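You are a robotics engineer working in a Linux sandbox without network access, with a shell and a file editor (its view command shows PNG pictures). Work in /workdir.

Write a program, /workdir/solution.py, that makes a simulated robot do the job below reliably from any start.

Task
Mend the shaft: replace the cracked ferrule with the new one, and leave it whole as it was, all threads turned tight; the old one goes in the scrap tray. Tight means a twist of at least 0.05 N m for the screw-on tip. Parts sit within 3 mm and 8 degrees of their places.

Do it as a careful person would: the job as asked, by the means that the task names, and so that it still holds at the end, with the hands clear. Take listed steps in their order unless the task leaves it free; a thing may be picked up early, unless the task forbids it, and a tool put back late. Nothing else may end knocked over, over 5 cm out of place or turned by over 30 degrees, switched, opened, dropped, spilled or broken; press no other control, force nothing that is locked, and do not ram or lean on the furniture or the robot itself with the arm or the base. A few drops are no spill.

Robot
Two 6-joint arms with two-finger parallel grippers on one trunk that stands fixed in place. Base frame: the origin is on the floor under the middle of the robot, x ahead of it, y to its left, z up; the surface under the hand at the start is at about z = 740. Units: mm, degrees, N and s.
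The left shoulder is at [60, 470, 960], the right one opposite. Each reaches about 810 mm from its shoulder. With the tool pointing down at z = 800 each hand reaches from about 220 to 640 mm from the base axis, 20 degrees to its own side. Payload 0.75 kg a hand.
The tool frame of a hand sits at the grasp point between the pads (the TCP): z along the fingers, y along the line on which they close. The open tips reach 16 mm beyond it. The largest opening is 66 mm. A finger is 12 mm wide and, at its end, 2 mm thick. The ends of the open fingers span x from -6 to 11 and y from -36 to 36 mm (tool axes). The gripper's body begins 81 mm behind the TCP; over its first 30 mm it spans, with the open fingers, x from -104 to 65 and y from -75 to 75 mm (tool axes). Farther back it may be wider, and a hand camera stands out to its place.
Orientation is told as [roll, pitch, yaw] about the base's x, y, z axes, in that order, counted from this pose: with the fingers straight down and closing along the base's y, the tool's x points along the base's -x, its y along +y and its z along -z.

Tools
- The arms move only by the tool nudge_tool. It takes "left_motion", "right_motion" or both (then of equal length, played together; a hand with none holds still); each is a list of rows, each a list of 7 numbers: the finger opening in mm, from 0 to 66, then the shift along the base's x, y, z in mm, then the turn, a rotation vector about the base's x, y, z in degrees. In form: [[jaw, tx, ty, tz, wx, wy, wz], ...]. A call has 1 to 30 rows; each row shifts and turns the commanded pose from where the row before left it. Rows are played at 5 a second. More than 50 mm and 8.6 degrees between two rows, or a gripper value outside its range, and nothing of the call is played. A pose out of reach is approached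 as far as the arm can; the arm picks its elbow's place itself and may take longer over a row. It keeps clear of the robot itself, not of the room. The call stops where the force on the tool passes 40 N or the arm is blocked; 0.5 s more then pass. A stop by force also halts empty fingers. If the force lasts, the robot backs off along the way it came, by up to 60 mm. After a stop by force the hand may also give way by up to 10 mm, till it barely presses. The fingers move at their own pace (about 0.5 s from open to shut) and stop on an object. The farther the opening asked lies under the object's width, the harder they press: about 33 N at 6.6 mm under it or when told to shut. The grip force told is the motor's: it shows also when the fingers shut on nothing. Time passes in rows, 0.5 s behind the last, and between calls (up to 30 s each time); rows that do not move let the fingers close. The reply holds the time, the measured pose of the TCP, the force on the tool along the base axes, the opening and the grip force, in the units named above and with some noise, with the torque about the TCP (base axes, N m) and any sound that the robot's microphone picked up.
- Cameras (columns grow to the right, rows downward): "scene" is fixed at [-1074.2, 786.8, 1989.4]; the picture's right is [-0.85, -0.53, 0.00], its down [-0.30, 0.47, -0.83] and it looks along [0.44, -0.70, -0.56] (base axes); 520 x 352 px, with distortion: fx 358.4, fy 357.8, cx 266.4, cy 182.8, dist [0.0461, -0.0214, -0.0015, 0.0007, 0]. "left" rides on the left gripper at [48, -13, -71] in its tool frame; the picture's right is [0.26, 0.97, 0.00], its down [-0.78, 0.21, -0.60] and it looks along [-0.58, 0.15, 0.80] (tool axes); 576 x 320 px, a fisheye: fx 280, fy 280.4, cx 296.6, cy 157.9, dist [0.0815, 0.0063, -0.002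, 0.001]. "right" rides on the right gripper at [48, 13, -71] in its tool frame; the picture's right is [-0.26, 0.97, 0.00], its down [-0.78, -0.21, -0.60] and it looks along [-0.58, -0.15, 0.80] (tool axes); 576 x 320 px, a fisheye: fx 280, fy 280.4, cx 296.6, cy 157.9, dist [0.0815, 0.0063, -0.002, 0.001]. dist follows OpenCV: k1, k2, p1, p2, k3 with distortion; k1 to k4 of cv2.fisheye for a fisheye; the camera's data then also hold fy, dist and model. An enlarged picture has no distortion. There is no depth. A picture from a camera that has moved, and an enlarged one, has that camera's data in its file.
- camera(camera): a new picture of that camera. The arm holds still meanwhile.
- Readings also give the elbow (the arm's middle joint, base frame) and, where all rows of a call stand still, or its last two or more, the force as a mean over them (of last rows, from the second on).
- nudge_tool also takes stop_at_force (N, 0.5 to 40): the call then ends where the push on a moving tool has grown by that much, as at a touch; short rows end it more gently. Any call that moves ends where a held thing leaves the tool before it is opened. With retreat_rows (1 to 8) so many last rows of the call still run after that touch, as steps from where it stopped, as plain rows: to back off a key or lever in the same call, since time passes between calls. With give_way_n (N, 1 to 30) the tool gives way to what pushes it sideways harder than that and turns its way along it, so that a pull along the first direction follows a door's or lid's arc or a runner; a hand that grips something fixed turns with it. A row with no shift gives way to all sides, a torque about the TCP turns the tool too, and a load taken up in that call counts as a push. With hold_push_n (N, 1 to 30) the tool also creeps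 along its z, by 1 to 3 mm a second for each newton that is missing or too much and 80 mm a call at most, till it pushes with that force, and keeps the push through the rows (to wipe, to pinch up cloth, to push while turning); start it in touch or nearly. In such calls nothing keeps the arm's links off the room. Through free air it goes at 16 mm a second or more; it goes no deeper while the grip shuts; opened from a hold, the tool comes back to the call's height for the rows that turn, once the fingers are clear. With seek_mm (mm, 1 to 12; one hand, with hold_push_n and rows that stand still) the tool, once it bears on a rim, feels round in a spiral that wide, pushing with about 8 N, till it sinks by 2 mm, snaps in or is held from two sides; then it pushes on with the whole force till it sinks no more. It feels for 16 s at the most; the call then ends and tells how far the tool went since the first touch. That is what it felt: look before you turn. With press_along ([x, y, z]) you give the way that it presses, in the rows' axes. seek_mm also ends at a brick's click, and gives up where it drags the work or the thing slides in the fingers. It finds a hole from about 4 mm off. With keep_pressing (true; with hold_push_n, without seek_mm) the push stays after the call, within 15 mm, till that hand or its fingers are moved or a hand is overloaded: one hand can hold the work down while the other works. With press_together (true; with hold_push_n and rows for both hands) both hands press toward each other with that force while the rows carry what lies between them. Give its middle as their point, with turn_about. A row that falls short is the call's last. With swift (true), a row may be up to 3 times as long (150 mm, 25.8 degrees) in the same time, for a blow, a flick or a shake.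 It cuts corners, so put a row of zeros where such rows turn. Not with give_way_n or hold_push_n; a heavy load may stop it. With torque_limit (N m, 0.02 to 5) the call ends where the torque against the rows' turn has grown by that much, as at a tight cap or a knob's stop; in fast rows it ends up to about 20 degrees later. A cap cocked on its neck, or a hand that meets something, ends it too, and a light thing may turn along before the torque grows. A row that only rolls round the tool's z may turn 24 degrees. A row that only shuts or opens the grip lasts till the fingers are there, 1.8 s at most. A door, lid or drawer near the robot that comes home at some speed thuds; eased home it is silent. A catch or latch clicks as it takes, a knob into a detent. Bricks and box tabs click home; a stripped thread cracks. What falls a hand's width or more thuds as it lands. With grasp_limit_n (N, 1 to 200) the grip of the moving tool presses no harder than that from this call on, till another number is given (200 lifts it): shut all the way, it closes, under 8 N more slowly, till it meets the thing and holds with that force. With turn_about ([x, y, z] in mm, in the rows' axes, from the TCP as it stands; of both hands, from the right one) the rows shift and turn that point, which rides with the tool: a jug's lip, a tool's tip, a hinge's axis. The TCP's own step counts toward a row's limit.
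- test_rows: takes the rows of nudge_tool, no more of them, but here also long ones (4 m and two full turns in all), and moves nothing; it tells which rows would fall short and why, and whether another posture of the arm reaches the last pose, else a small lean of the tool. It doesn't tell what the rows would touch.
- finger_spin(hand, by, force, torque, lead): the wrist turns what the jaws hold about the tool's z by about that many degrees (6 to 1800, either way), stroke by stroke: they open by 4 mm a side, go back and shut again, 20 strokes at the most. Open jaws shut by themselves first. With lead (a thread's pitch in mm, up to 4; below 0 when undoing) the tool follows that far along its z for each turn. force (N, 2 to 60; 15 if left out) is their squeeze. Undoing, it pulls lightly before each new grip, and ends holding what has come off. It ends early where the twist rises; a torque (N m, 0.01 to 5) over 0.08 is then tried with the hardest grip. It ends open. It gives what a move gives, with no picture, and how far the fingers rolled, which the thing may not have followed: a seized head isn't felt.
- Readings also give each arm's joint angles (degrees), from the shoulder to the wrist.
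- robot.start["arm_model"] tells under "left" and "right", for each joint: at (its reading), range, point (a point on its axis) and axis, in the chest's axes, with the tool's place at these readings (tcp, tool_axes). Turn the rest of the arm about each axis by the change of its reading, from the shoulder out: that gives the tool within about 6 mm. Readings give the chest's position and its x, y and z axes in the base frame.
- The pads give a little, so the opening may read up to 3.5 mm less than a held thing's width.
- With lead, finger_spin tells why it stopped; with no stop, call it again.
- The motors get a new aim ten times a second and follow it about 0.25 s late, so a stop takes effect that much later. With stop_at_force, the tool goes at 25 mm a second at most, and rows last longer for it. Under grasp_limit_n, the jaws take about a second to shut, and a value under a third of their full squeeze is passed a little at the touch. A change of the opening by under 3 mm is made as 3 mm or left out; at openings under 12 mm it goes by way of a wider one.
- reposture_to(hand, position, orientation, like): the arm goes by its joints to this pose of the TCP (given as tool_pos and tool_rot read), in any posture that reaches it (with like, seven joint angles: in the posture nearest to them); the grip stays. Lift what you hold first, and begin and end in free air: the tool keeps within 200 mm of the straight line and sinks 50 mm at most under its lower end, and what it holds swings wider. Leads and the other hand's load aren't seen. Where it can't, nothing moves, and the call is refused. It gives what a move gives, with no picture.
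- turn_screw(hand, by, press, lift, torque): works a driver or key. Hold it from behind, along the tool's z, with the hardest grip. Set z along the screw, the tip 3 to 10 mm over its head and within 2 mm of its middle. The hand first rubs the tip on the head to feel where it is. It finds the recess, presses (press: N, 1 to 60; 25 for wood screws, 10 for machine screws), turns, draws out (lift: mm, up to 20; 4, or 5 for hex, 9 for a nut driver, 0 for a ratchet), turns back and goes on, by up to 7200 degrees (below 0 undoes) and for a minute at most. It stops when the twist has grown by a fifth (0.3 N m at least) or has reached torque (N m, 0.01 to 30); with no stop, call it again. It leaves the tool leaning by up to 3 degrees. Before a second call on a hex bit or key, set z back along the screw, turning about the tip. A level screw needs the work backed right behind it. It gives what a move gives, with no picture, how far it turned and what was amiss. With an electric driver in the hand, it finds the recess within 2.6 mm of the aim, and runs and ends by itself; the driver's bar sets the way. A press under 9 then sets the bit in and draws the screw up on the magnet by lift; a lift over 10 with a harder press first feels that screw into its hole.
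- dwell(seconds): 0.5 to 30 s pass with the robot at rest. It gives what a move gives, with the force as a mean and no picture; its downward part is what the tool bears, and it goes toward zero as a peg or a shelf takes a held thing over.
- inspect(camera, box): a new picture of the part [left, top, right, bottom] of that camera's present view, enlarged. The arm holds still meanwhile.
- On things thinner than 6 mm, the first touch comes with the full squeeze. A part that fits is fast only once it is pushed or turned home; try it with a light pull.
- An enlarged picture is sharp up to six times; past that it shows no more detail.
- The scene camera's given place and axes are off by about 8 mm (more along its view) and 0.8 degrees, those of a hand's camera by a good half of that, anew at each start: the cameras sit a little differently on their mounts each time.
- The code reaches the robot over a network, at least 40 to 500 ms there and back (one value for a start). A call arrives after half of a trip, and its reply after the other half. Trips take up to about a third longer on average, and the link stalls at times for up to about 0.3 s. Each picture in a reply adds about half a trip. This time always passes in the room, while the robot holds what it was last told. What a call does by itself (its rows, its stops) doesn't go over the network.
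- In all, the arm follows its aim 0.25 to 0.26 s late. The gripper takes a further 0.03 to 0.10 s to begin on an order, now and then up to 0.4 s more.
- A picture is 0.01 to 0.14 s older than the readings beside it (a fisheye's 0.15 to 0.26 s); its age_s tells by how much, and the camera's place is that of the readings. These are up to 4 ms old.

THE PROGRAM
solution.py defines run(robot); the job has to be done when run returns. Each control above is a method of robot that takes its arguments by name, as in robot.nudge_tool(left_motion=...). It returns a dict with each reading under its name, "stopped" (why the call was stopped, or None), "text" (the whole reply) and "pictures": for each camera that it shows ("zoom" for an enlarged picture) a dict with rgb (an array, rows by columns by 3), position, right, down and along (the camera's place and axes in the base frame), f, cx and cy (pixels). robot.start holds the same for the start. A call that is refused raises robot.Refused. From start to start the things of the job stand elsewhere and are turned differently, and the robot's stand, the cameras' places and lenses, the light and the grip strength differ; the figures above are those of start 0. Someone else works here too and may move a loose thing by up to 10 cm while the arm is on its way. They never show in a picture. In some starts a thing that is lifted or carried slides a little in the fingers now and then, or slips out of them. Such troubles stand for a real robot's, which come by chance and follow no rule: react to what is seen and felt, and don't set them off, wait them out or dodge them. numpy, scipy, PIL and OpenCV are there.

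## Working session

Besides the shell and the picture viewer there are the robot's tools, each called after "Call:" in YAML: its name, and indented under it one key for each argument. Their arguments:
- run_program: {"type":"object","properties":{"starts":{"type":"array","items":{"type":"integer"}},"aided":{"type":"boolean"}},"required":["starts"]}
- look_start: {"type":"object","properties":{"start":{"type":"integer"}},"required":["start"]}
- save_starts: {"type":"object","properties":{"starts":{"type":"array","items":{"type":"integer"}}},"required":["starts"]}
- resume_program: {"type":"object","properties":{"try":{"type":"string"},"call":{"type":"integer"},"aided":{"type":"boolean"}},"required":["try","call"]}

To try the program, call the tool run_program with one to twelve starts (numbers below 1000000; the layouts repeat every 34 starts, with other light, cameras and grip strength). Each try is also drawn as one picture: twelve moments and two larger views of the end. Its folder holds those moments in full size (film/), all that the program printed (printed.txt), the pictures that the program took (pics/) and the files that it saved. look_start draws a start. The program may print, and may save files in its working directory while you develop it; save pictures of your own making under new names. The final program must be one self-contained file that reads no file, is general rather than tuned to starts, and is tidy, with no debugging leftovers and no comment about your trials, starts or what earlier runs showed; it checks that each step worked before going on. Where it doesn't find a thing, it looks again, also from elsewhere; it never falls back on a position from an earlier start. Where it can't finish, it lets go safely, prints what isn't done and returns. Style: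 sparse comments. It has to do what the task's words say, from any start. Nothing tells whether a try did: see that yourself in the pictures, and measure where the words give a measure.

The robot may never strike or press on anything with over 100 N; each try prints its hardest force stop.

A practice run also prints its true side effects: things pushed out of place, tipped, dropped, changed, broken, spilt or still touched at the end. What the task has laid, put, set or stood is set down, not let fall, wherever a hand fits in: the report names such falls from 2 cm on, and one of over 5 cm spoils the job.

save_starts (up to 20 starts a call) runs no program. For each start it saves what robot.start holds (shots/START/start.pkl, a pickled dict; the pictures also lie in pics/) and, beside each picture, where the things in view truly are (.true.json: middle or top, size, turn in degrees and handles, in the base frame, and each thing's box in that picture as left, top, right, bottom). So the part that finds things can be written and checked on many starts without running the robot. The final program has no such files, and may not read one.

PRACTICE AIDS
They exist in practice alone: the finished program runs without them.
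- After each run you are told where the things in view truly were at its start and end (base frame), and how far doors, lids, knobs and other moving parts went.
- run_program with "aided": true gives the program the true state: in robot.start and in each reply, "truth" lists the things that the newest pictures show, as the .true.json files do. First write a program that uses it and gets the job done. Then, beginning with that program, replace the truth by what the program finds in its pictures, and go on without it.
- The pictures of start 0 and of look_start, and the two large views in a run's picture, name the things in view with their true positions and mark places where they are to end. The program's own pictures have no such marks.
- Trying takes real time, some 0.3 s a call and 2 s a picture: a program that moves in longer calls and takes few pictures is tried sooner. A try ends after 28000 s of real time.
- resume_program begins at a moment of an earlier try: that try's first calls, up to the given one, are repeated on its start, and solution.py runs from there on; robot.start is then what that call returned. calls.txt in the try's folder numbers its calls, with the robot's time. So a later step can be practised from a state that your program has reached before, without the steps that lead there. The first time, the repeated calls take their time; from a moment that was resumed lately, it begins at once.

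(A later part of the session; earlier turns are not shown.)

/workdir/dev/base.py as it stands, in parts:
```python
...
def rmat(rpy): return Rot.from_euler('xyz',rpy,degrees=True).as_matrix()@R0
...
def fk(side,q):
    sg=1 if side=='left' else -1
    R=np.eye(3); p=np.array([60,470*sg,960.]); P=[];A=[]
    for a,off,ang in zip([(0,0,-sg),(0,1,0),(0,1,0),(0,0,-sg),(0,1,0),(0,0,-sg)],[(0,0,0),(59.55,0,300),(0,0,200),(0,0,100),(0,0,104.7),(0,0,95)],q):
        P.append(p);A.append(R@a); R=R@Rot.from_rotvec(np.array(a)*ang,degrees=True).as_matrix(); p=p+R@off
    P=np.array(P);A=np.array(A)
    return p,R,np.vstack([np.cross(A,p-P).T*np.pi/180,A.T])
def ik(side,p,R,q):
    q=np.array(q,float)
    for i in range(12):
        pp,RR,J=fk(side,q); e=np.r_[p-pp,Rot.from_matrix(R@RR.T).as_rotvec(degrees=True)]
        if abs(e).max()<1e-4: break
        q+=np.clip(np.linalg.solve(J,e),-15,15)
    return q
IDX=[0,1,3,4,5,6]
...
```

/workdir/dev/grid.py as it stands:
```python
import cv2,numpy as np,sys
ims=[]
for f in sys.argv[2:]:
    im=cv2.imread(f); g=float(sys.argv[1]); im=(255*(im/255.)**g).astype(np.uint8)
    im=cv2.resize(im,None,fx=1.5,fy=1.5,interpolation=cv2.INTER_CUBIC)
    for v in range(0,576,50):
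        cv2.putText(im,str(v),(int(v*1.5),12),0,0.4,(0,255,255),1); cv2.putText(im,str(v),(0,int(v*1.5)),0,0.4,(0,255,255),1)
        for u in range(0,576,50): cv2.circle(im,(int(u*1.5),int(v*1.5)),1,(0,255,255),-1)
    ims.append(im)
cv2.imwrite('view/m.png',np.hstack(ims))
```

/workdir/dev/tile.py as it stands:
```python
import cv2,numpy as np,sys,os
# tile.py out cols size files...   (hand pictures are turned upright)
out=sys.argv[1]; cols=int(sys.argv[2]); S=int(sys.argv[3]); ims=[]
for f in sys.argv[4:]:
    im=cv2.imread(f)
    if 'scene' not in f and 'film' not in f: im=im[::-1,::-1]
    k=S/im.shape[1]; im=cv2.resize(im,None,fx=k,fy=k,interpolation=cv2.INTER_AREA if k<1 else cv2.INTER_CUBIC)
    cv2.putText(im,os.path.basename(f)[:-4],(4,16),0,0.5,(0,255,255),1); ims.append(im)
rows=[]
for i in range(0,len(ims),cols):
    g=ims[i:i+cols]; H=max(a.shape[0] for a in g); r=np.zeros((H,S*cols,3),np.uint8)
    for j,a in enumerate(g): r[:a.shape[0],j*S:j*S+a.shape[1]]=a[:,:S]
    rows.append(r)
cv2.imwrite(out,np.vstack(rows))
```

```bash
cd /workdir; for D in $(ls -d runs/*|tail -2); do echo $D; grep -v dith $D/printed.txt | cut -c1-130; done
```

```text
runs/006_start7
left cmd [428. 155. 930.] [0. 0. 0.] got [424.5 159.1 926.9] [0.3, 0.6, 0.0] F [-2.4, 2.0, 0.5] [0.07, 0.06, -0.03] gap 66.0 None 
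left cmd [428. 155. 900.] [0. 0. 0.] got [427.1 156.8 901.7] [-0.3, -0.1, -0.1] F [-0.1, -0.2, 2.2] [0.1, 0.06, -0.02] gap 66.0 No
left cmd [428. 155. 900.] [  0.   0. -40.] got [424.8 157.5 898. ] [-0.7, 0.4, -40.1] F [-1.3, 1.2, 0.2] [0.03, -0.04, -0.04] gap 
left cmd [428. 155. 900.] [  0.   0. -80.] got [424.7 157.5 897.8] [-1.4, 0.0, -79.7] F [-1.2, -0.1, 0.9] [0.06, 0.06, 0.01] gap 6
left cmd [428. 155. 900.] [ 0.  0. 40.] got [425.2 158.5 893.9] [0.8, -0.3, 39.9] F [-1.5, 1.5, -0.7] [-0.08, -0.05, 0.02] gap 66.
left cmd [428. 155. 900.] [ 0.  0. 80.] got [424.9 159.  895.4] [0.6, -1.2, 79.8] F [-2.3, 0.7, -1.0] [-0.03, -0.06, 0.0] gap 66.0
left cmd [403. 155. 880.] [  0. -20.   0.] got [401.1 158.3 870.6] [0.9, -19.2, -0.2] F [1.8, -2.2, -1.5] [0.03, -0.02, 0.0] gap 6
left cmd [388. 155. 870.] [ -0. -25. -45.] got [384.4 157.2 863.3] [-0.6, -24.0, -45.1] F [2.2, -1.8, -0.9] [0.03, 0.03, 0.01] gap
left cmd [428. 155. 868.] [0. 0. 0.] got [423.9 158.8 866. ] [-0.1, 0.0, -0.5] F [-3.0, 2.0, -0.3] [-0.08, -0.03, -0.02] gap 66.0 
left cmd [428. 155. 900.] [0. 0. 0.] got [423.6 159.  884.3] [0.9, 1.2, -0.5] F [0.2, 0.2, -1.4] [-0.06, -0.05, -0.02] gap 66.0 No
left cmd [398. 275. 860.] [0. 0. 0.] got [394.5 277.1 855.3] [0.1, 0.8, 0.0] F [2.2, -1.2, -0.5] [0.06, 0.06, -0.04] gap 66.0 None
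left cmd [398. 275. 860.] [0. 0. 0.] got [394.3 277.1 855.3] [0.1, 0.8, 0.0] F [3.3, -1.3, -0.4] [0.04, 0.08, -0.04] gap 66.0 None
66.0
left cmd [398. 275. 860.] [0. 0. 0.] got [394.2 277.5 855.1] [0.1, 0.7, -0.1] F [2.5, -0.9, -0.9] [0.02, 0.04, -0.02] gap 40.0 Non
40.0
left cmd [398. 275. 860.] [0. 0. 0.] got [393.7 277.6 855.5] [0.1, 0.9, 0.0] F [1.0, 1.0, -1.1] [0.01, -0.05, -0.01] gap 20.0 None
20.0
left cmd [428. 155. 910.] [0. 0. 0.] got [424.7 158.8 909. ] [-0.1, 0.4, -0.3] F [-3.4, 1.9, -0.6] [-0.07, -0.09, 0.0] gap 20.0 No
q0 [40.56 28.77 77.61  0.   73.62 40.56]
ramp 0.3999999999999986 [-0.16 -0.37  1.1  -0.12 -0.16 -0.04]
ramp 0.7999999999999972 [-0.1   0.03  0.65 -0.03 -0.26 -0.13]
ramp 1.1999999999999957 [-0.14  0.35  1.13 -0.13 -0.65 -0.37]
ramp 1.5999999999999943 [-0.17  0.86  0.76 -0.09 -0.38 -0.13]
ramp 1.999999999999993 [-0.12  0.86  0.73 -0.18 -0.23 -0.18]
ramp 2.3999999999999915 [-0.3   0.91  0.77  0.18 -0.31 -0.5 ]
ramp 1.999999999999993 [ 0.13  0.44  1.22  0.13 -0.72 -0.04]
ramp 1.5999999999999943 [ 0.19  0.06  1.6   0.01 -1.06  0.28]
ramp 1.1999999999999957 [ 0.04 -0.37  1.86  0.33 -1.07 -0.04]
ramp 0.7999999999999972 [-0.02 -0.71  1.62  0.44 -0.89 -0.1 ]
ramp 0.3999999999999986 [ 0.16 -0.88  1.81  0.15 -0.99  0.19]
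ramp 0.0 [ 0.03 -0.74  1.58  0.2  -0.61 -0.13]
ramp -0.3999999999999986 [-0.03 -0.85  1.87  0.36 -1.   -0.12]
ramp -0.7999999999999972 [ 0.05 -0.83  1.76  0.13 -0.93  0.15]
ramp -1.1999999999999957 [ 0.01 -0.76  1.65  0.48 -0.88  0.01]
ramp -1.5999999999999943 [ 0.15 -0.97  1.89  0.25 -1.1  -0.07]
ramp -1.1999999999999957 [-0.23 -0.51  1.39  0.14 -0.63 -0.44]
ramp -0.7999999999999972 [-0.08 -0.12  1.08 -0.05 -0.71 -0.44]
ramp -0.3999999999999986 [-0.27  0.27  0.76  0.01 -0.46 -0.46]
ramp 0.0 [-0.13  0.66  0.71 -0.09 -0.38 -0.4 ]
[-0.2  0.1  0.1]
runs/006_start9
right cmd [378. -95. 930.] [0. 0. 0.] got [374.7 -97.2 928. ] [-0.3, 0.3, 0.1] F [-2.5, -2.1, 0.1] [-0.05, 0.07, 0.0] gap 66.0 Non
right cmd [378. -95. 900.] [0. 0. 0.] got [376.6 -94.8 901.8] [0.2, -0.1, 0.1] F [1.3, 0.7, 1.5] [-0.06, 0.06, 0.02] gap 66.0 None
right cmd [378. -95. 900.] [ 0.  0. 40.] got [377.  -95.5 900.3] [0.5, -0.1, 39.8] F [-0.8, -0.8, 0.3] [0.01, -0.02, -0.02] gap 66
right cmd [378. -95. 900.] [ 0.  0. 80.] got [374.6 -97.4 898.6] [1.2, 0.3, 80.0] F [-1.4, -1.3, -0.1] [0.03, 0.03, 0.02] gap 66.0
right cmd [378. -95. 900.] [  0.   0. -40.] got [376.1 -97.6 897.3] [-0.5, -0.7, -39.8] F [-1.2, -0.2, 0.0] [0.0, -0.01, 0.02] gap
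right cmd [378. -95. 900.] [  0.   0. -80.] got [376.5 -97.5 898.7] [0.0, -1.3, -79.8] F [-0.3, -1.2, 0.8] [0.0, -0.03, -0.01] gap
right cmd [353. -95. 880.] [  0. -20.   0.] got [350.1 -98.  869.7] [-0.9, -19.6, 0.2] F [2.2, 3.1, -1.4] [-0.1, 0.04, -0.05] gap 
right cmd [338. -95. 870.] [  0. -25.  45.] got [334.7 -97.6 861. ] [0.2, -24.1, 44.9] F [2.2, 3.0, -1.5] [-0.11, 0.01, 0.01] gap 
right cmd [378. -95. 868.] [0. 0. 0.] got [374.9 -96.9 867.3] [-0.2, -0.4, 0.2] F [-1.5, -2.9, 0.7] [0.07, -0.05, 0.03] gap 66.0 N
right cmd [378. -95. 900.] [0. 0. 0.] got [373.6 -98.9 884.8] [-1.4, 0.6, 0.2] F [-0.5, 0.4, -1.7] [0.0, -0.07, -0.01] gap 66.0 No
right cmd [ 348. -215.  860.] [0. 0. 0.] got [ 344.8 -217.4  854.3] [-0.6, 0.3, -0.1] F [2.8, 2.3, 1.0] [-0.07, 0.04, -0.02] gap 6
right cmd [ 348. -215.  860.] [0. 0. 0.] got [ 344.6 -217.5  854.4] [-0.6, 0.3, -0.1] F [2.3, 1.2, -0.7] [-0.08, 0.06, 0.03] gap 6
66.0
right cmd [ 348. -215.  860.] [0. 0. 0.] got [ 344.5 -217.4  854.5] [-0.4, 0.5, 0.0] F [1.2, 1.3, -1.4] [-0.01, 0.02, -0.03] gap 4
40.0
right cmd [ 348. -215.  860.] [0. 0. 0.] got [ 344.4 -217.4  854.7] [-0.3, 0.5, 0.0] F [1.1, 0.5, -0.1] [-0.03, 0.01, -0.02] gap 2
20.0
right cmd [378. -95. 910.] [0. 0. 0.] got [374.4 -97.7 907.6] [0.1, 0.0, 0.1] F [-1.0, -3.4, -0.1] [0.07, -0.04, 0.01] gap 20.0 No
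q0 [49.7  30.21 75.17  0.   74.62 49.7 ]
ramp 0.3999999999999986 [ 0.09 -0.38  1.21 -0.27 -0.59 -0.05]
ramp 0.7999999999999972 [ 0.15  0.04  0.85 -0.47 -0.47 -0.05]
ramp 1.1999999999999957 [ 0.2   0.41  0.63 -0.6  -0.41  0.32]
ramp 1.5999999999999943 [ 0.02  0.82  0.47 -0.49 -0.38 -0.11]
ramp 1.999999999999993 [ 0.07  1.17  0.24 -0.44 -0.03  0.32]
ramp 2.3999999999999915 [ 0.14  1.17  0.19 -0.53  0.02  0.2 ]
ramp 1.999999999999993 [ 0.34  0.77  0.67 -0.06 -0.54  0.47]
ramp 1.5999999999999943 [ 0.21  0.36  1.05  0.15 -0.67  0.5 ]
ramp 1.1999999999999957 [ 0.28 -0.03  1.09  0.04 -0.71  0.32]
ramp 0.7999999999999972 [ 0.34 -0.47  1.23  0.   -0.76  0.42]
ramp 0.3999999999999986 [ 0.24 -0.86  1.56  0.03 -1.12  0.52]
ramp 0.0 [ 0.28 -0.55  1.19 -0.07 -0.56  0.19]
ramp -0.3999999999999986 [ 0.2  -0.69  1.36 -0.03 -0.89  0.32]
ramp -0.7999999999999972 [ 0.05 -0.7   1.38  0.26 -0.88  0.3 ]
ramp -1.1999999999999957 [ 0.12 -0.8   1.41  0.16 -0.84 -0.  ]
ramp -1.5999999999999943 [ 0.17 -0.7   1.34  0.14 -0.82  0.16]
ramp -1.1999999999999957 [ 0.06 -0.26  0.89 -0.33 -0.33 -0.04]
ramp -0.7999999999999972 [ 0.08  0.16  0.59 -0.44 -0.34 -0.09]
ramp -0.3999999999999986 [ 0.1   0.45  0.47 -0.47 -0.19  0.13]
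ramp 0.0 [ 0.01  0.89  0.38 -0.35 -0.11 -0.1 ]
[-0.1  0.   0.3]
```

```bash
cd /workdir; python3 dev/tile.py view/m2.png 6 300 runs/006_start7/pics/*zoom.png runs/006_start9/pics/*zoom.png; python3 dev/grid.py 0.5 $(ls runs/006_start7/pics/*zoom.png | tail -1) $(ls runs/006_start9/pics/*zoom.png | tail -1)
```

```text
(no output)
```

View /workdir/view/m2.png

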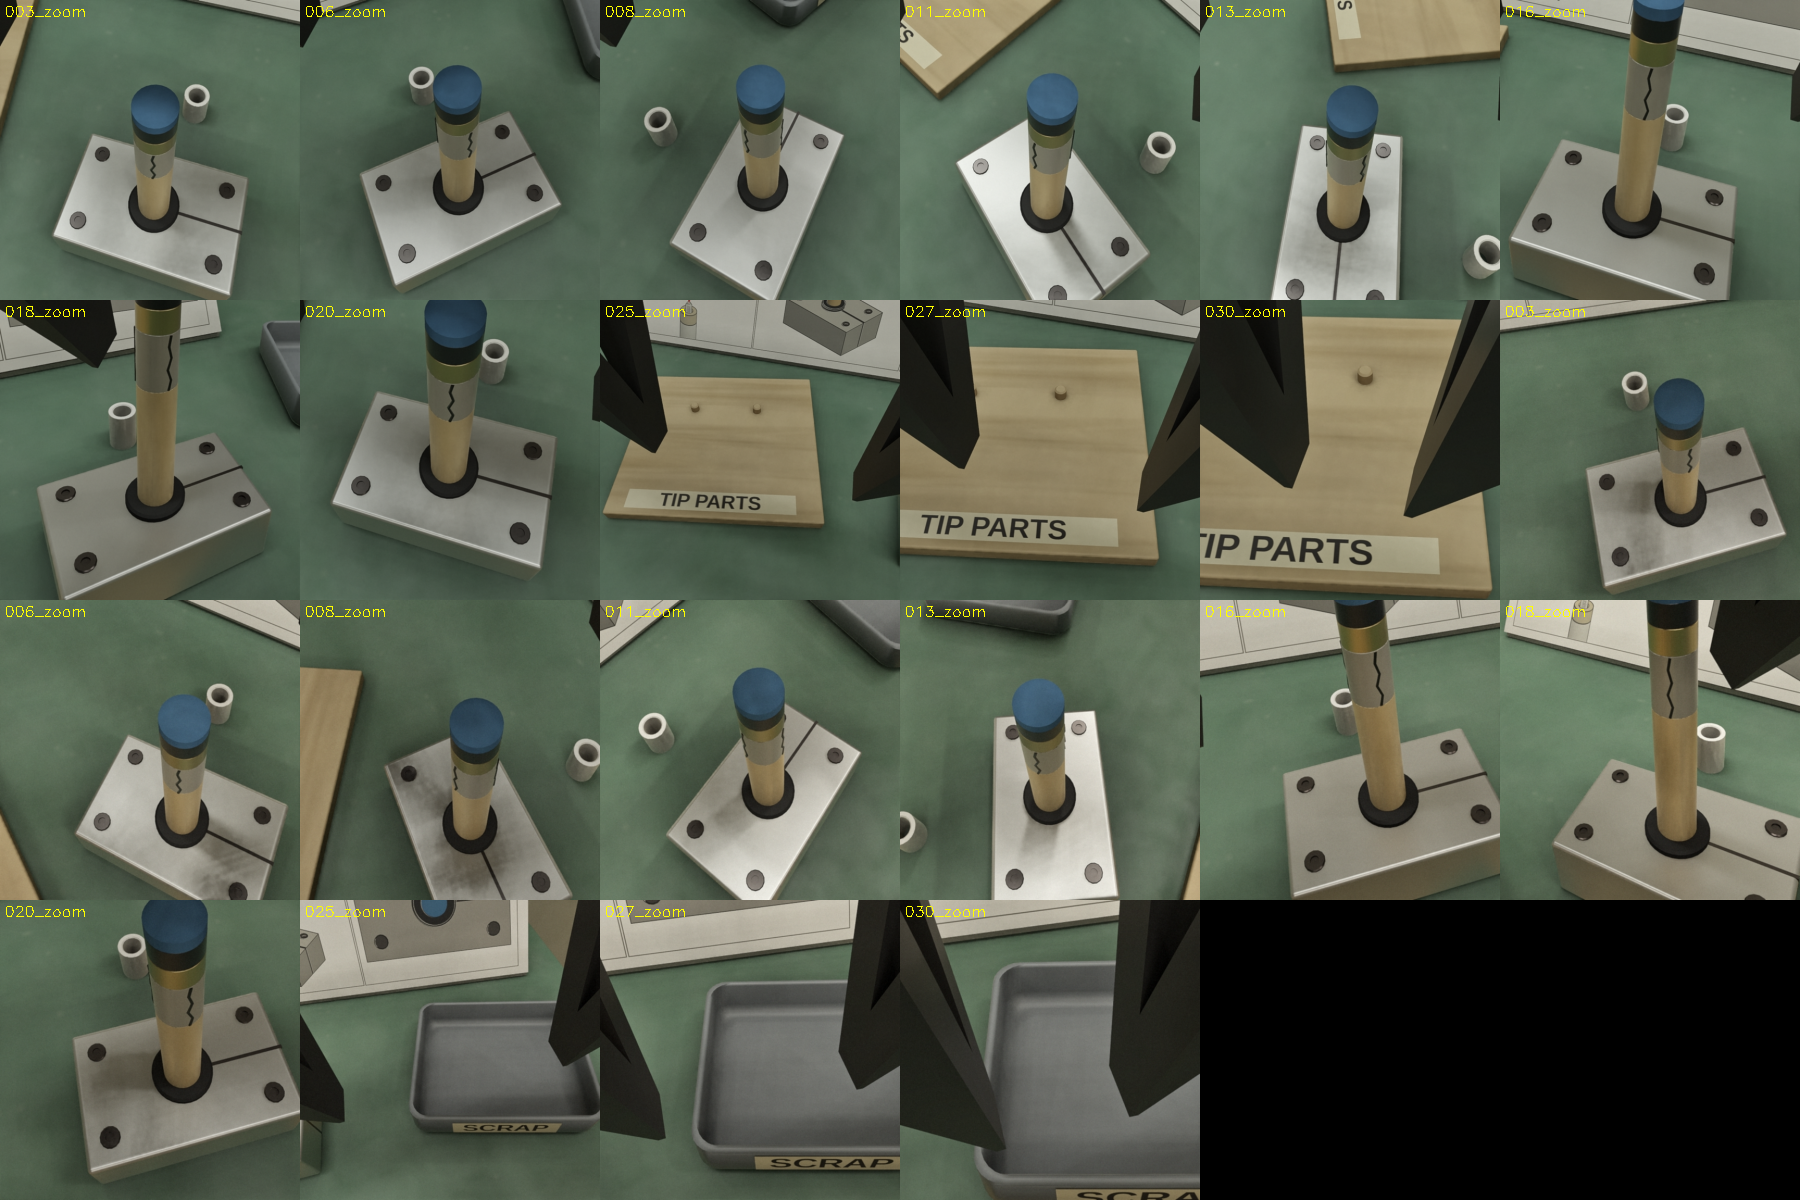

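View /workdir/view/m.png

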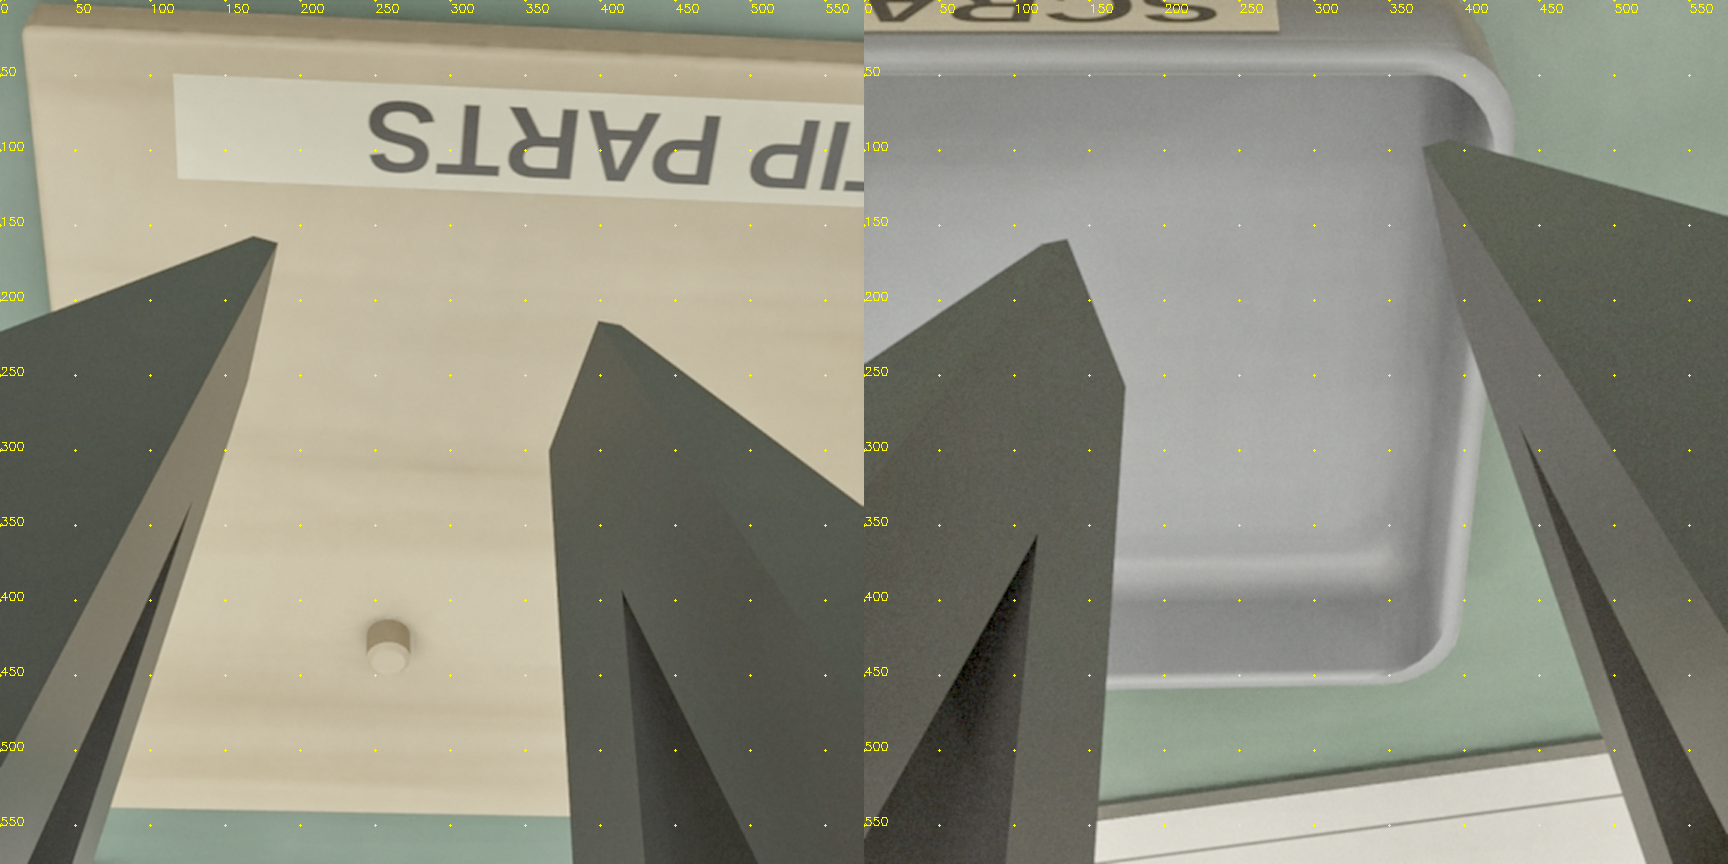

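```bash
cd /workdir; cat > dev/geo2.py <<'E'
import sys; sys.path.insert(0,'dev')
from base import *
from scipy.optimize import least_squares
from scipy.ndimage import map_coordinates
RUNS=[('005_start6',[428,105],'left'),('006_start7',[428,155],'left'),('006_start9',[378,-95],'right')]
data=[]
for k,(d,S,side) in enumerate(RUNS):
    for l in pickle.load(open(f'runs/{d}/log.pkl','rb')):
        if l[0]=='blk': data.append((k,l[1],l[2],np.array([*S,0.]),side))
def pose(z,S,x):
    R=Rot.from_matrix(np.array([z['right'],z['down'],z['along']]).T).as_matrix()
    return Rot.from_rotvec(x[3:6],degrees=True).as_matrix()@R,z['position']-S+x[:3]
def proj(z,S,x,P):
    R,c=pose(z,S,x); d=(P-c)@R; return d[:,:2]/d[:,2:]*z['f']+[z['cx'],z['cy']]
names=['a','b','hs','rs','A','B','hb','rr','hr','rp','rw','z840','zblue','zw','z848']
g0=np.array([15,29,771,3.5,24,37,770,11,770,6.5,6.5,840,856,773,848.])
def curves(z,S,x,g):
    a,b,hs,rs,A,B,hb,rr,hr,rp,rw,z840,zb,zw,z848=g; R,c=pose(z,S,x); az=np.arctan2(c[1],c[0]); out=[]
    def arc(cx,cy,h,r,t0,t1,n): t=az+np.radians(np.linspace(t0,t1,n)); return np.c_[cx+r*np.cos(t),cy+r*np.sin(t),0*t+h]
    C=[[A,B,hb],[A,-B,hb],[-A,-B,hb],[-A,B,hb]]
    for i in range(4): out.append(np.linspace(C[i],C[(i+1)%4],32)[1:-1])
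    for i in(-1,1):
        for j in(-1,1): out.append(arc(i*a,j*b,hs,rs,0,345,24))
    out.append(arc(0,0,hr,rr,-80,80,40))
    out.append(arc(0,0,zw,rw,-65,65,20))
    out.append(arc(0,0,860,rp,90,270,40))
    for h in(820,z840,z848,zb): out.append(arc(0,0,h,rp,-65,65,20))
    al=np.arccos(rp/np.hypot(c[0],c[1]))
    for s in(-1,1):
        d=np.array([np.cos(az+s*al),np.sin(az+s*al)])
        out.append(np.linspace([*(d*rp),821],[*(d*rp),858],20)); out.append(np.linspace([*(d*rw),777],[*(d*rp),819],20))
    return out
def normals(u): t=np.gradient(u,axis=0); n=np.c_[-t[:,1],t[:,0]]; return n/np.linalg.norm(n,axis=1)[:,None]
def search(z,S,x,g,rng,upto=99):
    im=cv2.GaussianBlur(z['rgb'].astype(np.float32),(0,0),.8); U=[];N=[];W=[]
    cs=curves(z,S,x,g); R,c=pose(z,S,x)
    for k,P in enumerate(cs):
        u=proj(z,S,x,P); n=normals(u)
        s=np.arange(-rng,rng+.1,.125); q=u[:,None]+s[None,:,None]*n[:,None]
        pr=np.stack([map_coordinates(im[...,ch],[q[...,1],q[...,0]],order=3,mode='nearest',prefilter=False) for ch in range(3)],-1)
        m=np.linalg.norm(np.gradient(pr,axis=1),axis=2)*8; i=m.argmax(1)
        w=(m.max(1)>2)&(i>0)&(i<len(s)-1)&(u.min(1)>3)&(u.max(1)<572)&(k<upto)
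        if k<4:
            mid=P.mean(0)
            if (c-mid)[:2]@mid[:2]>0 and rng<4: w&=False
        U.append(u+s[i][:,None]*n);N.append(n);W.append(w)
    return np.vstack(U),np.vstack(N),np.concatenate(W)
def r1(z,S,x,g,m): return ((proj(z,S,x,np.vstack(curves(z,S,x,g)))-m[0])*m[1]).sum(1)*m[2]
def coarse(z,us,rad=150):
    k=4; im=cv2.GaussianBlur(cv2.resize(z['rgb'].astype(np.float32),None,fx=1/k,fy=1/k,interpolation=cv2.INTER_AREA),(0,0),.7)
    gy,gx=np.gradient(im,axis=(0,1)); F=((gx+1j*gy)**2).sum(2); F=F/(abs(F)+60); r=rad//k; F=np.pad(F,3*r)
    u=np.vstack(us)@[1,1j]; n=np.vstack([normals(a) for a in us])@[1,1j]; best=(-1,)
    for ang in(-6,-3,0,3,6):
        for sc in(.94,1,1.06):
            t=sc*np.exp(1j*np.radians(ang)); v=(u-u.mean())*t+u.mean(); acc=np.zeros((2*r+1,2*r+1))
            for p,m in zip(v,n*t/sc):
                i,j=int(round(p.imag/k-.375))+2*r,int(round(p.real/k-.375))+2*r
                if 0<=i<F.shape[0]-2*r and 0<=j<F.shape[0]-2*r: acc+=(F[i:i+2*r+1,j:j+2*r+1]*np.conj(m*m)).real
            i,j=np.unravel_index(acc.argmax(),acc.shape)
            if acc.max()>best[0]: best=(acc.max(),v+k*(j-r+1j*(i-r)))
    return np.c_[best[1].real,best[1].imag]
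PR=np.array([.1,.1,.1,.3,.3,.3])
if __name__=='__main__':
  X=[]; g=g0
  for k,z,r,S,side in data:
    x=np.zeros(6); cs=curves(z,S,x,g)[:10]; t=coarse(z,[proj(z,S,x,c) for c in cs]); P=np.vstack(cs)
    im=z['rgb'].astype(float); blue=(im[...,2]>1.15*im[...,1])&(im[...,2]>1.5*im[...,0])&(im[...,2]>30); blue=cv2.morphologyEx(blue.astype(np.uint8),cv2.MORPH_OPEN,np.ones((5,5)))
    vv,uu=np.nonzero(blue); ok=len(vv)>100 and vv.max()<570
    x=least_squares(lambda v:np.r_[(proj(z,S,v,P)-t).ravel()*.03,v*PR,(proj(z,S,v,np.array([[0,0,858.]]))[0]-[uu.mean(),vv.mean()]) if ok else []],x).x
    for rng,up in((8,10),(5,10),(12,99),(8,99),(5,99),(3,99))[2*ok:]:
        m=search(z,S,x,g,rng,up); x=least_squares(lambda v:np.r_[r1(z,S,v,g,m),v*PR*.3],x,loss='cauchy',f_scale=rng/4).x
    X.append(x)
  X=np.array(X); n=len(X)
  for it in range(8):
    H=np.eye(len(g))*1e-4; b=np.zeros(len(g)); keep=[]; meds=[]
    for (k,z,r,S,side),x in zip(data,X):
        m=search(z,S,x,g,6 if it<3 else 3); v=np.r_[x,g]; r0=r1(z,S,x,g,m)
        J=np.array([(r1(z,S,(v+e)[:6],(v+e)[6:],m)-r0)/1e-3 for e in np.eye(len(v))*1e-3]).T
        w=1/(1+(r0/(1.5 if it<3 else .5))**2); A=J.T@(J*w[:,None]); c=J.T@(w*r0); Ai=np.linalg.inv(A[:6,:6])
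        H+=A[6:,6:]-A[6:,:6]@Ai@A[:6,6:]; b+=c[6:]-A[6:,:6]@Ai@c[:6]; keep.append((Ai,A[:6,6:],c[:6])); meds.append(np.median(abs(r0[m[2]])))
    dg=-np.linalg.solve(H,b); g=g+dg
    X=X+np.array([-Ai@(c+B@dg) for Ai,B,c in keep])
  print(dict(zip(names,g.round(2).tolist())))
  ims=[]
  for (k,z,r,S,side),x,md in zip(data,X,meds):
    print(k,x,round(md,2),r[side+'_joint angles']); im=z['rgb'][...,::-1].copy()
    for u in proj(z,S,x,np.vstack(curves(z,S,x,g))): cv2.circle(im,tuple((u*16).astype(int)),20,(0,0,255),-1,16,4)
    ims.append(cv2.resize(im,(288,288),interpolation=cv2.INTER_AREA))
  cv2.imwrite('view/m.png',np.vstack([np.hstack(ims[i:i+6]) for i in(10,16,22)]))
  pickle.dump([(k,side,r,*pose(z,S,x),S,z) for (k,z,r,S,side),x in zip(data,X)],open('dev/poses.pkl','wb'))
E
time python3 dev/geo2.py
```

```text
{'a': 15.73, 'b': 30.42, 'hs': 763.81, 'rs': 3.65, 'A': 24.92, 'B': 38.8, 'hb': 762.44, 'rr': 11.46, 'hr': 763.32, 'rp': 6.81, 'rw': 6.9, 'z840': 840.97, 'zblue': 856.27, 'zw': 766.64, 'z848': 849.26}
0 [ 0.87 -3.6   3.73 -3.13 -0.01  3.54] 0.13 [44.8, 34.8, 0.0, 63.8, 0.0, 81.8, 44.9]
0 [ 1.54 -3.76  2.36 -3.16 -0.01  3.67] 0.13 [44.8, 35.8, 0.0, 66.9, 0.0, 77.1, 44.9]
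0 [-2.17 -6.43  0.46 -2.98  0.11  3.7 ] 0.13 [44.6, 36.2, 0.0, 66.9, 0.5, 77.3, -0.6]
0 [-6.16 -5.87 -0.76 -2.73  0.07  3.72] 0.13 [44.5, 36.7, 0.0, 66.0, 1.1, 78.6, -45.7]
0 [-2.07 -6.21  0.44 -2.94  0.09  3.73] 0.13 [44.5, 36.7, 0.0, 66.4, 0.8, 77.4, -1.1]
0 [ 1.31 -3.71  2.09 -3.13 -0.06  3.72] 0.13 [44.7, 36.7, 0.0, 67.0, -0.1, 76.8, 44.5]
0 [ 1.44 -3.55  2.03 -3.13 -0.05  3.69] 0.13 [44.3, 37.0, 0.0, 65.6, 0.0, 77.5, 44.0]
0 [ 1.74 -3.8   2.52 -3.16 -0.12  3.7 ] 0.13 [44.4, 37.0, 0.0, 66.9, 0.0, 76.9, 44.2]
0 [ 1.15 -3.25  1.73 -3.06 -0.11  3.75] 0.13 [44.3, 36.3, 0.0, 68.8, 0.0, 76.1, 44.0]
0 [ 1.32 -3.36  1.93 -3.09 -0.05  3.71] 0.13 [44.5, 36.2, 0.0, 67.7, 0.0, 76.6, 44.3]
0 [ 1.08 -3.42  2.23 -3.1  -0.07  3.68] 0.13 [44.6, 36.2, 0.0, 66.6, 0.0, 77.9, 44.4]
0 [ 1.46 -3.68  2.14 -3.15 -0.04  3.68] 0.13 [44.6, 36.2, 0.0, 66.9, 0.0, 76.9, 44.4]
1 [-7.85 -4.81 -0.48  1.31 -1.22  1.89] 0.12 [40.4, 28.8, 0.0, 79.3, 0.2, 71.7, 40.2]
1 [-7.57 -0.22 -0.    1.33 -1.32  1.88] 0.13 [40.3, 29.0, 0.0, 79.6, 0.7, 71.8, -0.1]
1 [-4.97  2.48  0.95  1.25 -1.4   1.87] 0.12 [40.2, 29.3, 0.0, 79.2, 1.0, 72.4, -39.9]
1 [-5.24 -7.45 -1.24  1.27 -1.08  1.85] 0.13 [40.6, 29.4, 0.0, 79.7, -0.4, 71.6, 80.6]
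1 [-1.17 -8.36 -0.72  1.13 -1.    1.91] 0.13 [40.7, 29.4, 0.0, 79.4, -0.7, 72.2, 120.8]
1 [-7.63 -5.44 -2.88  0.02 -1.19  1.42] 0.25 [48.8, 21.1, 0.0, 100.9, -20.3, 47.5, 61.1]
1 [-8.28 -1.39 -3.54  0.32 -0.19  1.31] 0.25 [43.4, 15.2, 0.0, 113.7, 2.8, 27.2, -4.1]
1 [-7.93 -4.36 -2.33  1.27 -1.16  1.74] 0.13 [40.5, 30.7, 0.0, 83.2, 0.2, 66.0, 39.9]
2 [-2.08  2.23 -4.29  3.09 -0.84  0.96] 0.12 [49.8, 30.4, 0.0, 76.5, 0.1, 72.9, 49.6]
2 [-1.74  3.33 -5.88  3.08 -0.49  0.94] 0.13 [49.6, 30.4, 0.0, 76.7, 0.5, 72.7, 9.6]
2 [-2.12  4.94 -6.67  2.86 -0.19  0.9 ] 0.13 [49.4, 30.7, 0.0, 76.7, 0.9, 73.5, -30.9]
2 [-3.43  1.42 -3.37  2.84 -1.05  1.  ] 0.13 [50.0, 30.7, 0.0, 76.9, -0.7, 73.0, 89.9]
2 [-4.86  1.42 -2.66  2.47 -1.08  0.97] 0.25 [50.0, 30.8, 0.0, 76.3, -1.0, 73.6, 130.1]
2 [-2.58  2.41 -4.8   2.5  -0.01  1.5 ] 0.25 [59.2, 24.2, 0.0, 96.1, -22.0, 52.2, 71.6]
2 [1.99 8.12 2.53 1.57 1.46 0.76] 0.81 [55.3, 17.3, 0.0, 110.8, -8.4, 28.4, 16.9]
2 [-2.09  2.27 -6.06  3.04 -0.83  0.87] 0.13 [50.0, 32.3, 0.0, 80.3, -0.4, 67.4, 49.9]
real	0m14.562s
user	0m14.287s
sys	0m0.227s
```

```bash
cd /workdir; sed -i 's/arc(0,0,860,rp,90,270,40)/arc(0,0,858.2,rp,90,270,40)/; s/^g0=.*/g0=np.array([15,29,766.4,3.5,24,37,765,11,765.9,6.5,6.6,840,854.6,769,848.])/' dev/geo2.py; python3 dev/geo2.py | sed -n '1p;19,21p;27,29p'
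cat > dev/kfit.py <<'E'
import sys; sys.path.insert(0,'dev')
from base import *
from scipy.optimize import least_squares
D=pickle.load(open('dev/poses.pkl','rb')); out={}
for k in range(3):
    d=[x for x in D if x[0]==k]; side=d[0][1]; sg=1 if side=='left' else -1
    al=np.array([-.5769,.1526*sg,.8024]); ri=np.array([.2558*sg,.9667,0]); M0=Rot.from_matrix(np.c_[ri,np.cross(al,ri),al]).as_matrix(); m0=np.array([47.5,-12.5*sg,-71.3])
    qs=[ik(side,np.array(r[side+'_tool_pos']),rmat(r[side+'_tool_rot']),np.array(r[side+'_joint angles'])[IDX]) for _,_,r,*_ in d]
    def res(x,pr=True):
        o=[]
        for q,(_,_,r,R,c,S,z) in zip(qs,d):
            p,Rt,J=fk(side,q+x[:6]); Rc=Rt@Rot.from_rotvec(x[9:12],degrees=True).as_matrix()@M0; cc=p+Rt@(m0+x[6:9])
            tip=np.array([0,0,858.])
            o.append(np.r_[cc+Rc@R.T@(tip-c)-S-tip,Rot.from_matrix(Rc@R.T).as_rotvec(degrees=True)*2])
        return np.r_[np.ravel(o),x*[.03,.03,.03,.03,.03,.03,.02,.02,.02,.2,.2,.2]] if pr else np.array(o)
    o=least_squares(res,np.zeros(12),loss='soft_l1',f_scale=.2); print(k,o.x); print(res(o.x,False))
    out[k]=(Rot.from_rotvec(o.x[9:12],degrees=True).as_matrix()@M0,m0+o.x[6:9],M0)
pickle.dump(out,open('dev/mounts.pkl','wb'))
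E
python3 dev/kfit.py
```

```text
{'a': 15.02, 'b': 29.06, 'hs': 766.25, 'rs': 3.49, 'A': 23.8, 'B': 37.06, 'hb': 764.94, 'rr': 10.95, 'hr': 765.78, 'rp': 6.5, 'rw': 6.59, 'z840': 840.04, 'zblue': 854.66, 'zw': 768.94, 'z848': 847.95}
1 [-2.96 -4.72 -7.28  0.02 -1.14  1.42] 0.25 [48.8, 21.1, 0.0, 100.9, -20.3, 47.5, 61.1]
1 [-3.24 -3.33 -7.31  0.33 -0.14  1.3 ] 0.25 [43.4, 15.2, 0.0, 113.7, 2.8, 27.2, -4.1]
1 [-5.17 -3.76 -7.53  1.26 -1.13  1.73] 0.13 [40.5, 30.7, 0.0, 83.2, 0.2, 66.0, 39.9]
2 [ 1.99  1.83 -9.03  2.51  0.04  1.51] 0.25 [59.2, 24.2, 0.0, 96.1, -22.0, 52.2, 71.6]
2 [ 3.15  8.09 -7.51  2.45 -0.59  0.9 ] 0.25 [55.3, 17.3, 0.0, 110.8, -8.4, 28.4, 16.9]
2 [  0.43   1.71 -11.11   3.05  -0.8    0.87] 0.13 [50.0, 32.3, 0.0, 80.3, -0.4, 67.4, 49.9]
0 [-0.27 -1.76  1.94  1.96 -2.38  2.87 -5.15  0.58 10.95  0.2   0.1  -0.05]
[[-0.   -0.01 -0.39  0.05  0.07  0.05]
 [ 0.01 -0.02 -0.04 -0.   -0.03  0.06]
 [ 0.08  0.02  0.27 -0.01 -0.01 -0.01]
 [-0.1  -0.02  0.31  0.    0.03  0.02]
 [ 0.09  0.12 -0.08 -0.01 -0.01 -0.01]
 [-0.11  0.03  0.2  -0.04  0.02 -0.04]
 [ 0.05 -0.17 -0.07 -0.04 -0.02 -0.09]
 [-0.07  0.08 -0.32  0.    0.1  -0.01]
 [-0.08 -0.01 -0.18 -0.01  0.09  0.06]
 [ 0.09 -0.    0.13  0.05 -0.06 -0.07]
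 [ 0.06 -0.01 -0.02  0.06 -0.08  0.08]
 [-0.03 -0.04  0.12 -0.05 -0.05 -0.04]]
1 [ 0.78  0.12 -0.19 -1.69 -0.07  3.21  4.08  0.26  5.98 -0.24  0.07 -0.08]
[[-0.08 -0.08 -0.14  0.03  0.15 -0.05]
 [ 0.08 -0.02  0.09  0.01  0.02  0.06]
 [ 0.    0.03  0.15 -0.    0.05  0.12]
 [-0.12  0.01 -0.18  0.06  0.02  0.04]
 [ 0.04 -0.08  0.03 -0.04  0.02 -0.07]
 [ 0.14  0.06 -0.01 -0.1  -0.07  0.04]
 [-0.33 -0.02  0.12 -0.28 -0.12 -0.31]
 [ 0.15  0.12 -0.08  0.12  0.07 -0.01]]
2 [ 0.28 -1.38  1.78  1.15 -2.78 -1.   -3.31 -1.12 14.26 -0.41 -0.16 -0.02]
[[-0.05  0.07 -0.09 -0.16 -0.05 -0.04]
 [ 0.07  0.18 -0.11 -0.1  -0.07 -0.05]
 [-0.04  0.06  0.28 -0.13 -0.28  0.01]
 [ 0.06 -0.01  0.09 -0.03 -0.05 -0.03]
 [-0.03  0.06  0.18 -0.07 -0.01  0.17]
 [ 0.43 -0.98 -0.26  0.55  0.1   0.44]
 [-0.   -0.97 -0.96  0.46  0.17  0.15]
 [-0.04  0.25  0.19 -0.22 -0.   -0.05]]
```

```bash
cd /workdir; cat > dev/ffit.py <<'E'
import sys; sys.path.insert(0,'dev')
from geo2 import *
mounts=pickle.load(open('dev/mounts.pkl','rb'))
F=[]
for k,(d,S,side) in enumerate(RUNS):
    for l in pickle.load(open(f'runs/{d}/log.pkl','rb')):
        if l[0]=='fing': F.append((k,l[1],l[2][side+'_finger_gap'],side))
fn=['xa','xb','t','sb','sa','sc','dg','sy']; h0=np.array([5,-6,2,.1,.35,.4,0,0])
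def fc(gap,h):
    xa,xb,t,sb,sa,sc,dg,sy=h; out=[]
    for s in(-1,1):
        y=gap/2+dg; A=np.array([xa,s*y,16]);B=np.array([xb,s*y,16]);C=np.array([xa,s*(y+t),16])
        out+=[np.linspace(A,B,22)[1:-1],np.linspace(A,C,7)[1:-1],np.linspace(B,B+22*np.array([-sb,s*sy,-1]),22)[1:-1],np.linspace(C,C+18*np.array([sa,s*sc,-1]),22)[1:-1],np.linspace(A,A+22*np.array([sa,s*sy,-1]),22)[5:-1]]
    return out
def fp(z,k,x,P):
    d=(P-mounts[k][1]-x[:3])@(Rot.from_rotvec(x[3:],degrees=True).as_matrix()@mounts[k][0]); return d[:,:2]/d[:,2:]*z['f']+[z['cx'],z['cy']]
# hand-picked corners: (A-,C-,A+,B+), points on outer edge -, outer edge +, far edge +
pts={0:(0,[[234,50],[205,41],[489,118],[429,286]],[[0,86],[575,160],[444,575]]),1:(5,[[185,162],[169,157],[399,214],[366,300]],[[0,221],[575,337],[382,575]]),2:(8,[[135,159],[119,163],[372,98]],None)}
def res(v):
    h=v[9:]; o=[]
    for k,(i,c,e) in pts.items():
        _,z,gap,side=F[i]; y=gap/2; x=np.r_[v[3*k:3*k+3],0,0,0]
        P=np.array([[h[0],-y,16],[h[0],-y-h[2],16],[h[0],y,16],[h[1],y,16]])[:len(c)]
        o+=[(fp(z,k,x,P)-c).ravel(),x[:2]*20]
        if e:
            cs=fc(gap,h)
            for j,p in zip((3,8,7),e):
                u=fp(z,k,x,cs[j]); o.append([(u[0]-p)@normals(u)[0]])
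    return np.concatenate(o+[(h-h0)*[.1,.1,.1,1,10,1,100,1000]])
o=least_squares(res,np.r_[np.zeros(9),h0]); print(o.x,o.fun)
v=np.r_[np.c_[o.x[:9].reshape(3,3),np.zeros((3,3))].ravel(),o.x[9:]]
for rng in(15,10,6,4,3,3):
    M=[]
    for k,z,gap,side in F:
        im=cv2.GaussianBlur(z['rgb'].astype(np.float32),(0,0),.8); us=[fp(z,k,v[6*k:6*k+6],P) for P in fc(gap,v[18:])]; u=np.vstack(us); n=np.vstack([normals(a) for a in us])
        s=np.arange(-rng,rng+.1,.125); q=u[:,None]+s[None,:,None]*n[:,None]
        pr=np.stack([map_coordinates(im[...,ch],[q[...,1],q[...,0]],order=3,mode='nearest',prefilter=False) for ch in range(3)],-1)
        m=np.linalg.norm(np.gradient(pr,axis=1),axis=2)*8; i=m.argmax(1)
        M.append((u+s[i][:,None]*n,n,(m.max(1)>2)&(i>0)&(i<len(s)-1)&(u.min(1)>3)&(u.max(1)<572)))
    def rr(v): return [((fp(z,k,v[6*k:6*k+6],np.vstack(fc(gap,v[18:])))-m[0])*m[1]).sum(1)[m[2]] for (k,z,gap,side),m in zip(F,M)]
    o=least_squares(lambda v:np.concatenate(rr(v)+[v[:18]*np.tile([3,3,0,3,3,3],3)]),v,loss='soft_l1',f_scale=rng/8); v=o.x
print(dict(zip(fn,v[18:].round(3).tolist())))
for k in range(3): print(v[6*k:6*k+6],mounts[k][1]+v[6*k:6*k+3])
print([np.percentile(abs(r),[50,80]).round(2).tolist() for r in rr(v)])
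ims=[]
for k,z,gap,side in F:
    im=(255*(z['rgb'][...,::-1]/255)**.6).astype(np.uint8).copy()
    for u in fp(z,k,v[6*k:6*k+6],np.vstack(fc(gap,v[18:]))): cv2.circle(im,tuple((u*16).astype(int)),20,(0,0,255),-1,16,4)
    ims.append(cv2.resize(im,(400,400),interpolation=cv2.INTER_AREA))
cv2.imwrite('view/m.png',np.hstack([ims[i] for i in(1,4,5,8)]))
E
python3 dev/ffit.py
```

```text
[-0.05 -0.12 -6.    0.04  0.04 -0.5   0.02 -0.   -2.86  8.48 -1.74  1.38  0.09  0.19  0.47 -0.    0.  ] [-2.31  0.28 -0.51  2.41 -0.11 -2.74 -0.53 -0.83 -1.03 -2.4  -1.66 -1.16  0.17 -0.52  0.23  0.05  1.63  0.98 -1.44  0.43  1.34  0.72  0.85  0.8  -1.46 -0.21 -0.74 -0.9  -0.63 -1.    1.07  1.48  0.31
 -0.09  0.35  0.43 -0.06 -0.01 -1.61  0.07 -0.01  0.  ]
{'xa': 9.918, 'xb': -0.068, 't': 1.661, 'sb': 0.36, 'sa': 0.181, 'sc': 0.439, 'dg': -0.118, 'sy': 0.095}
[-0.29 -0.2  -6.06  0.12  0.97 -0.4 ] [ 42.07 -12.13 -66.41]
[ 0.02  0.46 -1.23  0.3   0.99 -0.11] [ 51.6  -11.78 -66.55]
[ 0.13 -0.23 -3.56 -0.33  0.92  0.25] [ 44.32  11.15 -60.6 ]
[[0.49, 1.0], [0.25, 0.44], [0.14, 0.38], [0.24, 0.39], [0.25, 0.5], [0.31, 0.7], [0.14, 0.39], [0.19, 0.5], [0.26, 0.76]]
```

View /workdir/view/m.png

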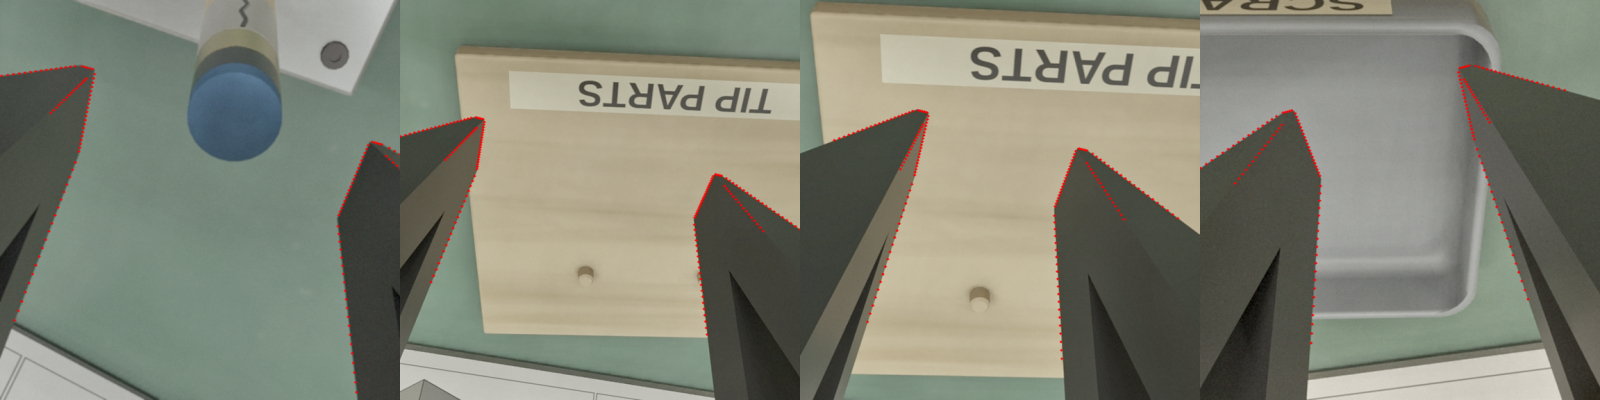

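```bash
cd /workdir; python3 - <<'E'
s=open('dev/ffit.py').read()
s=s.replace("'dg','sy']; h0=np.array([5,-6,2,.1,.35,.4,0,0])","'dg','sy','zb','yb','sya','zc']; h0=np.array([8.5,-1.7,1.6,.35,.2,.44,0,0,0,0,0,0])")
s=s.replace("dg,sy=h","dg,sy,zb,yb,sya,zc=h").replace("B=np.array([xb,s*y,16])","B=np.array([xb,s*(y+yb),16+zb])").replace("[sa,s*sy,-1]","[sa,s*sya,-1]").replace("s*(y+t),16]","s*(y+t),16+zc]")
s=s.replace("[.1,.1,.1,1,10,1,100,1000]","[.1,.1,.1,1,10,1,100,1,100,100,100,100]").replace("np.tile([3,3,0,3,3,3],3)]","np.tile([3,3,0,20,20,20],3),[v[-1]*3]]")
open('dev/ffit.py','w').write(s)
E
python3 dev/ffit.py; python3 dev/grid.py 0.5 runs/005_start6/pics/079_zoom.png runs/005_start6/pics/082_zoom.png; python3 -c "
import cv2
a=cv2.imread('view/m.png'); cv2.imwrite('view/m.png',a[100:600])"
```

```text
[-0.05 -0.12 -6.    0.04  0.04 -0.49  0.02 -0.   -2.85  8.48 -1.73  1.38  0.36  0.19  0.48 -0.    0.1  -0.    0.    0.   -0.  ] [-2.32  0.25 -0.53  2.38 -0.11 -2.76 -0.53 -0.83 -1.02 -2.39 -1.7  -1.1   0.15 -0.49  0.24  0.06  1.63  1.02 -1.43  0.46  1.36  0.71  0.81  0.9  -1.37 -0.17 -0.75 -0.9  -0.65 -1.    1.07  1.47  0.31
 -0.1  -0.   -0.   -0.02  0.01 -0.13  0.04 -0.01  0.1  -0.    0.01  0.   -0.03]
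{'xa': 8.636, 'xb': -1.203, 't': 1.795, 'sb': 0.358, 'sa': 0.222, 'sc': 0.401, 'dg': -0.041, 'sy': 0.1, 'zb': -0.509, 'yb': -0.136, 'sya': 0.024, 'zc': -0.451}
[-0.2  -0.42 -5.63 -0.01 -0.   -0.46] [ 42.15 -12.34 -65.98]
[ 0.1  -0.07 -0.6   0.05 -0.   -0.29] [ 51.68 -12.31 -65.92]
[ 0.03  0.32 -3.09 -0.03  0.    0.45] [ 44.21  11.7  -60.13]
[[0.25, 0.61], [0.13, 0.31], [0.24, 0.6], [0.23, 0.48], [0.12, 0.49], [0.24, 0.75], [0.28, 0.56], [0.21, 0.43], [0.42, 0.81]]
```

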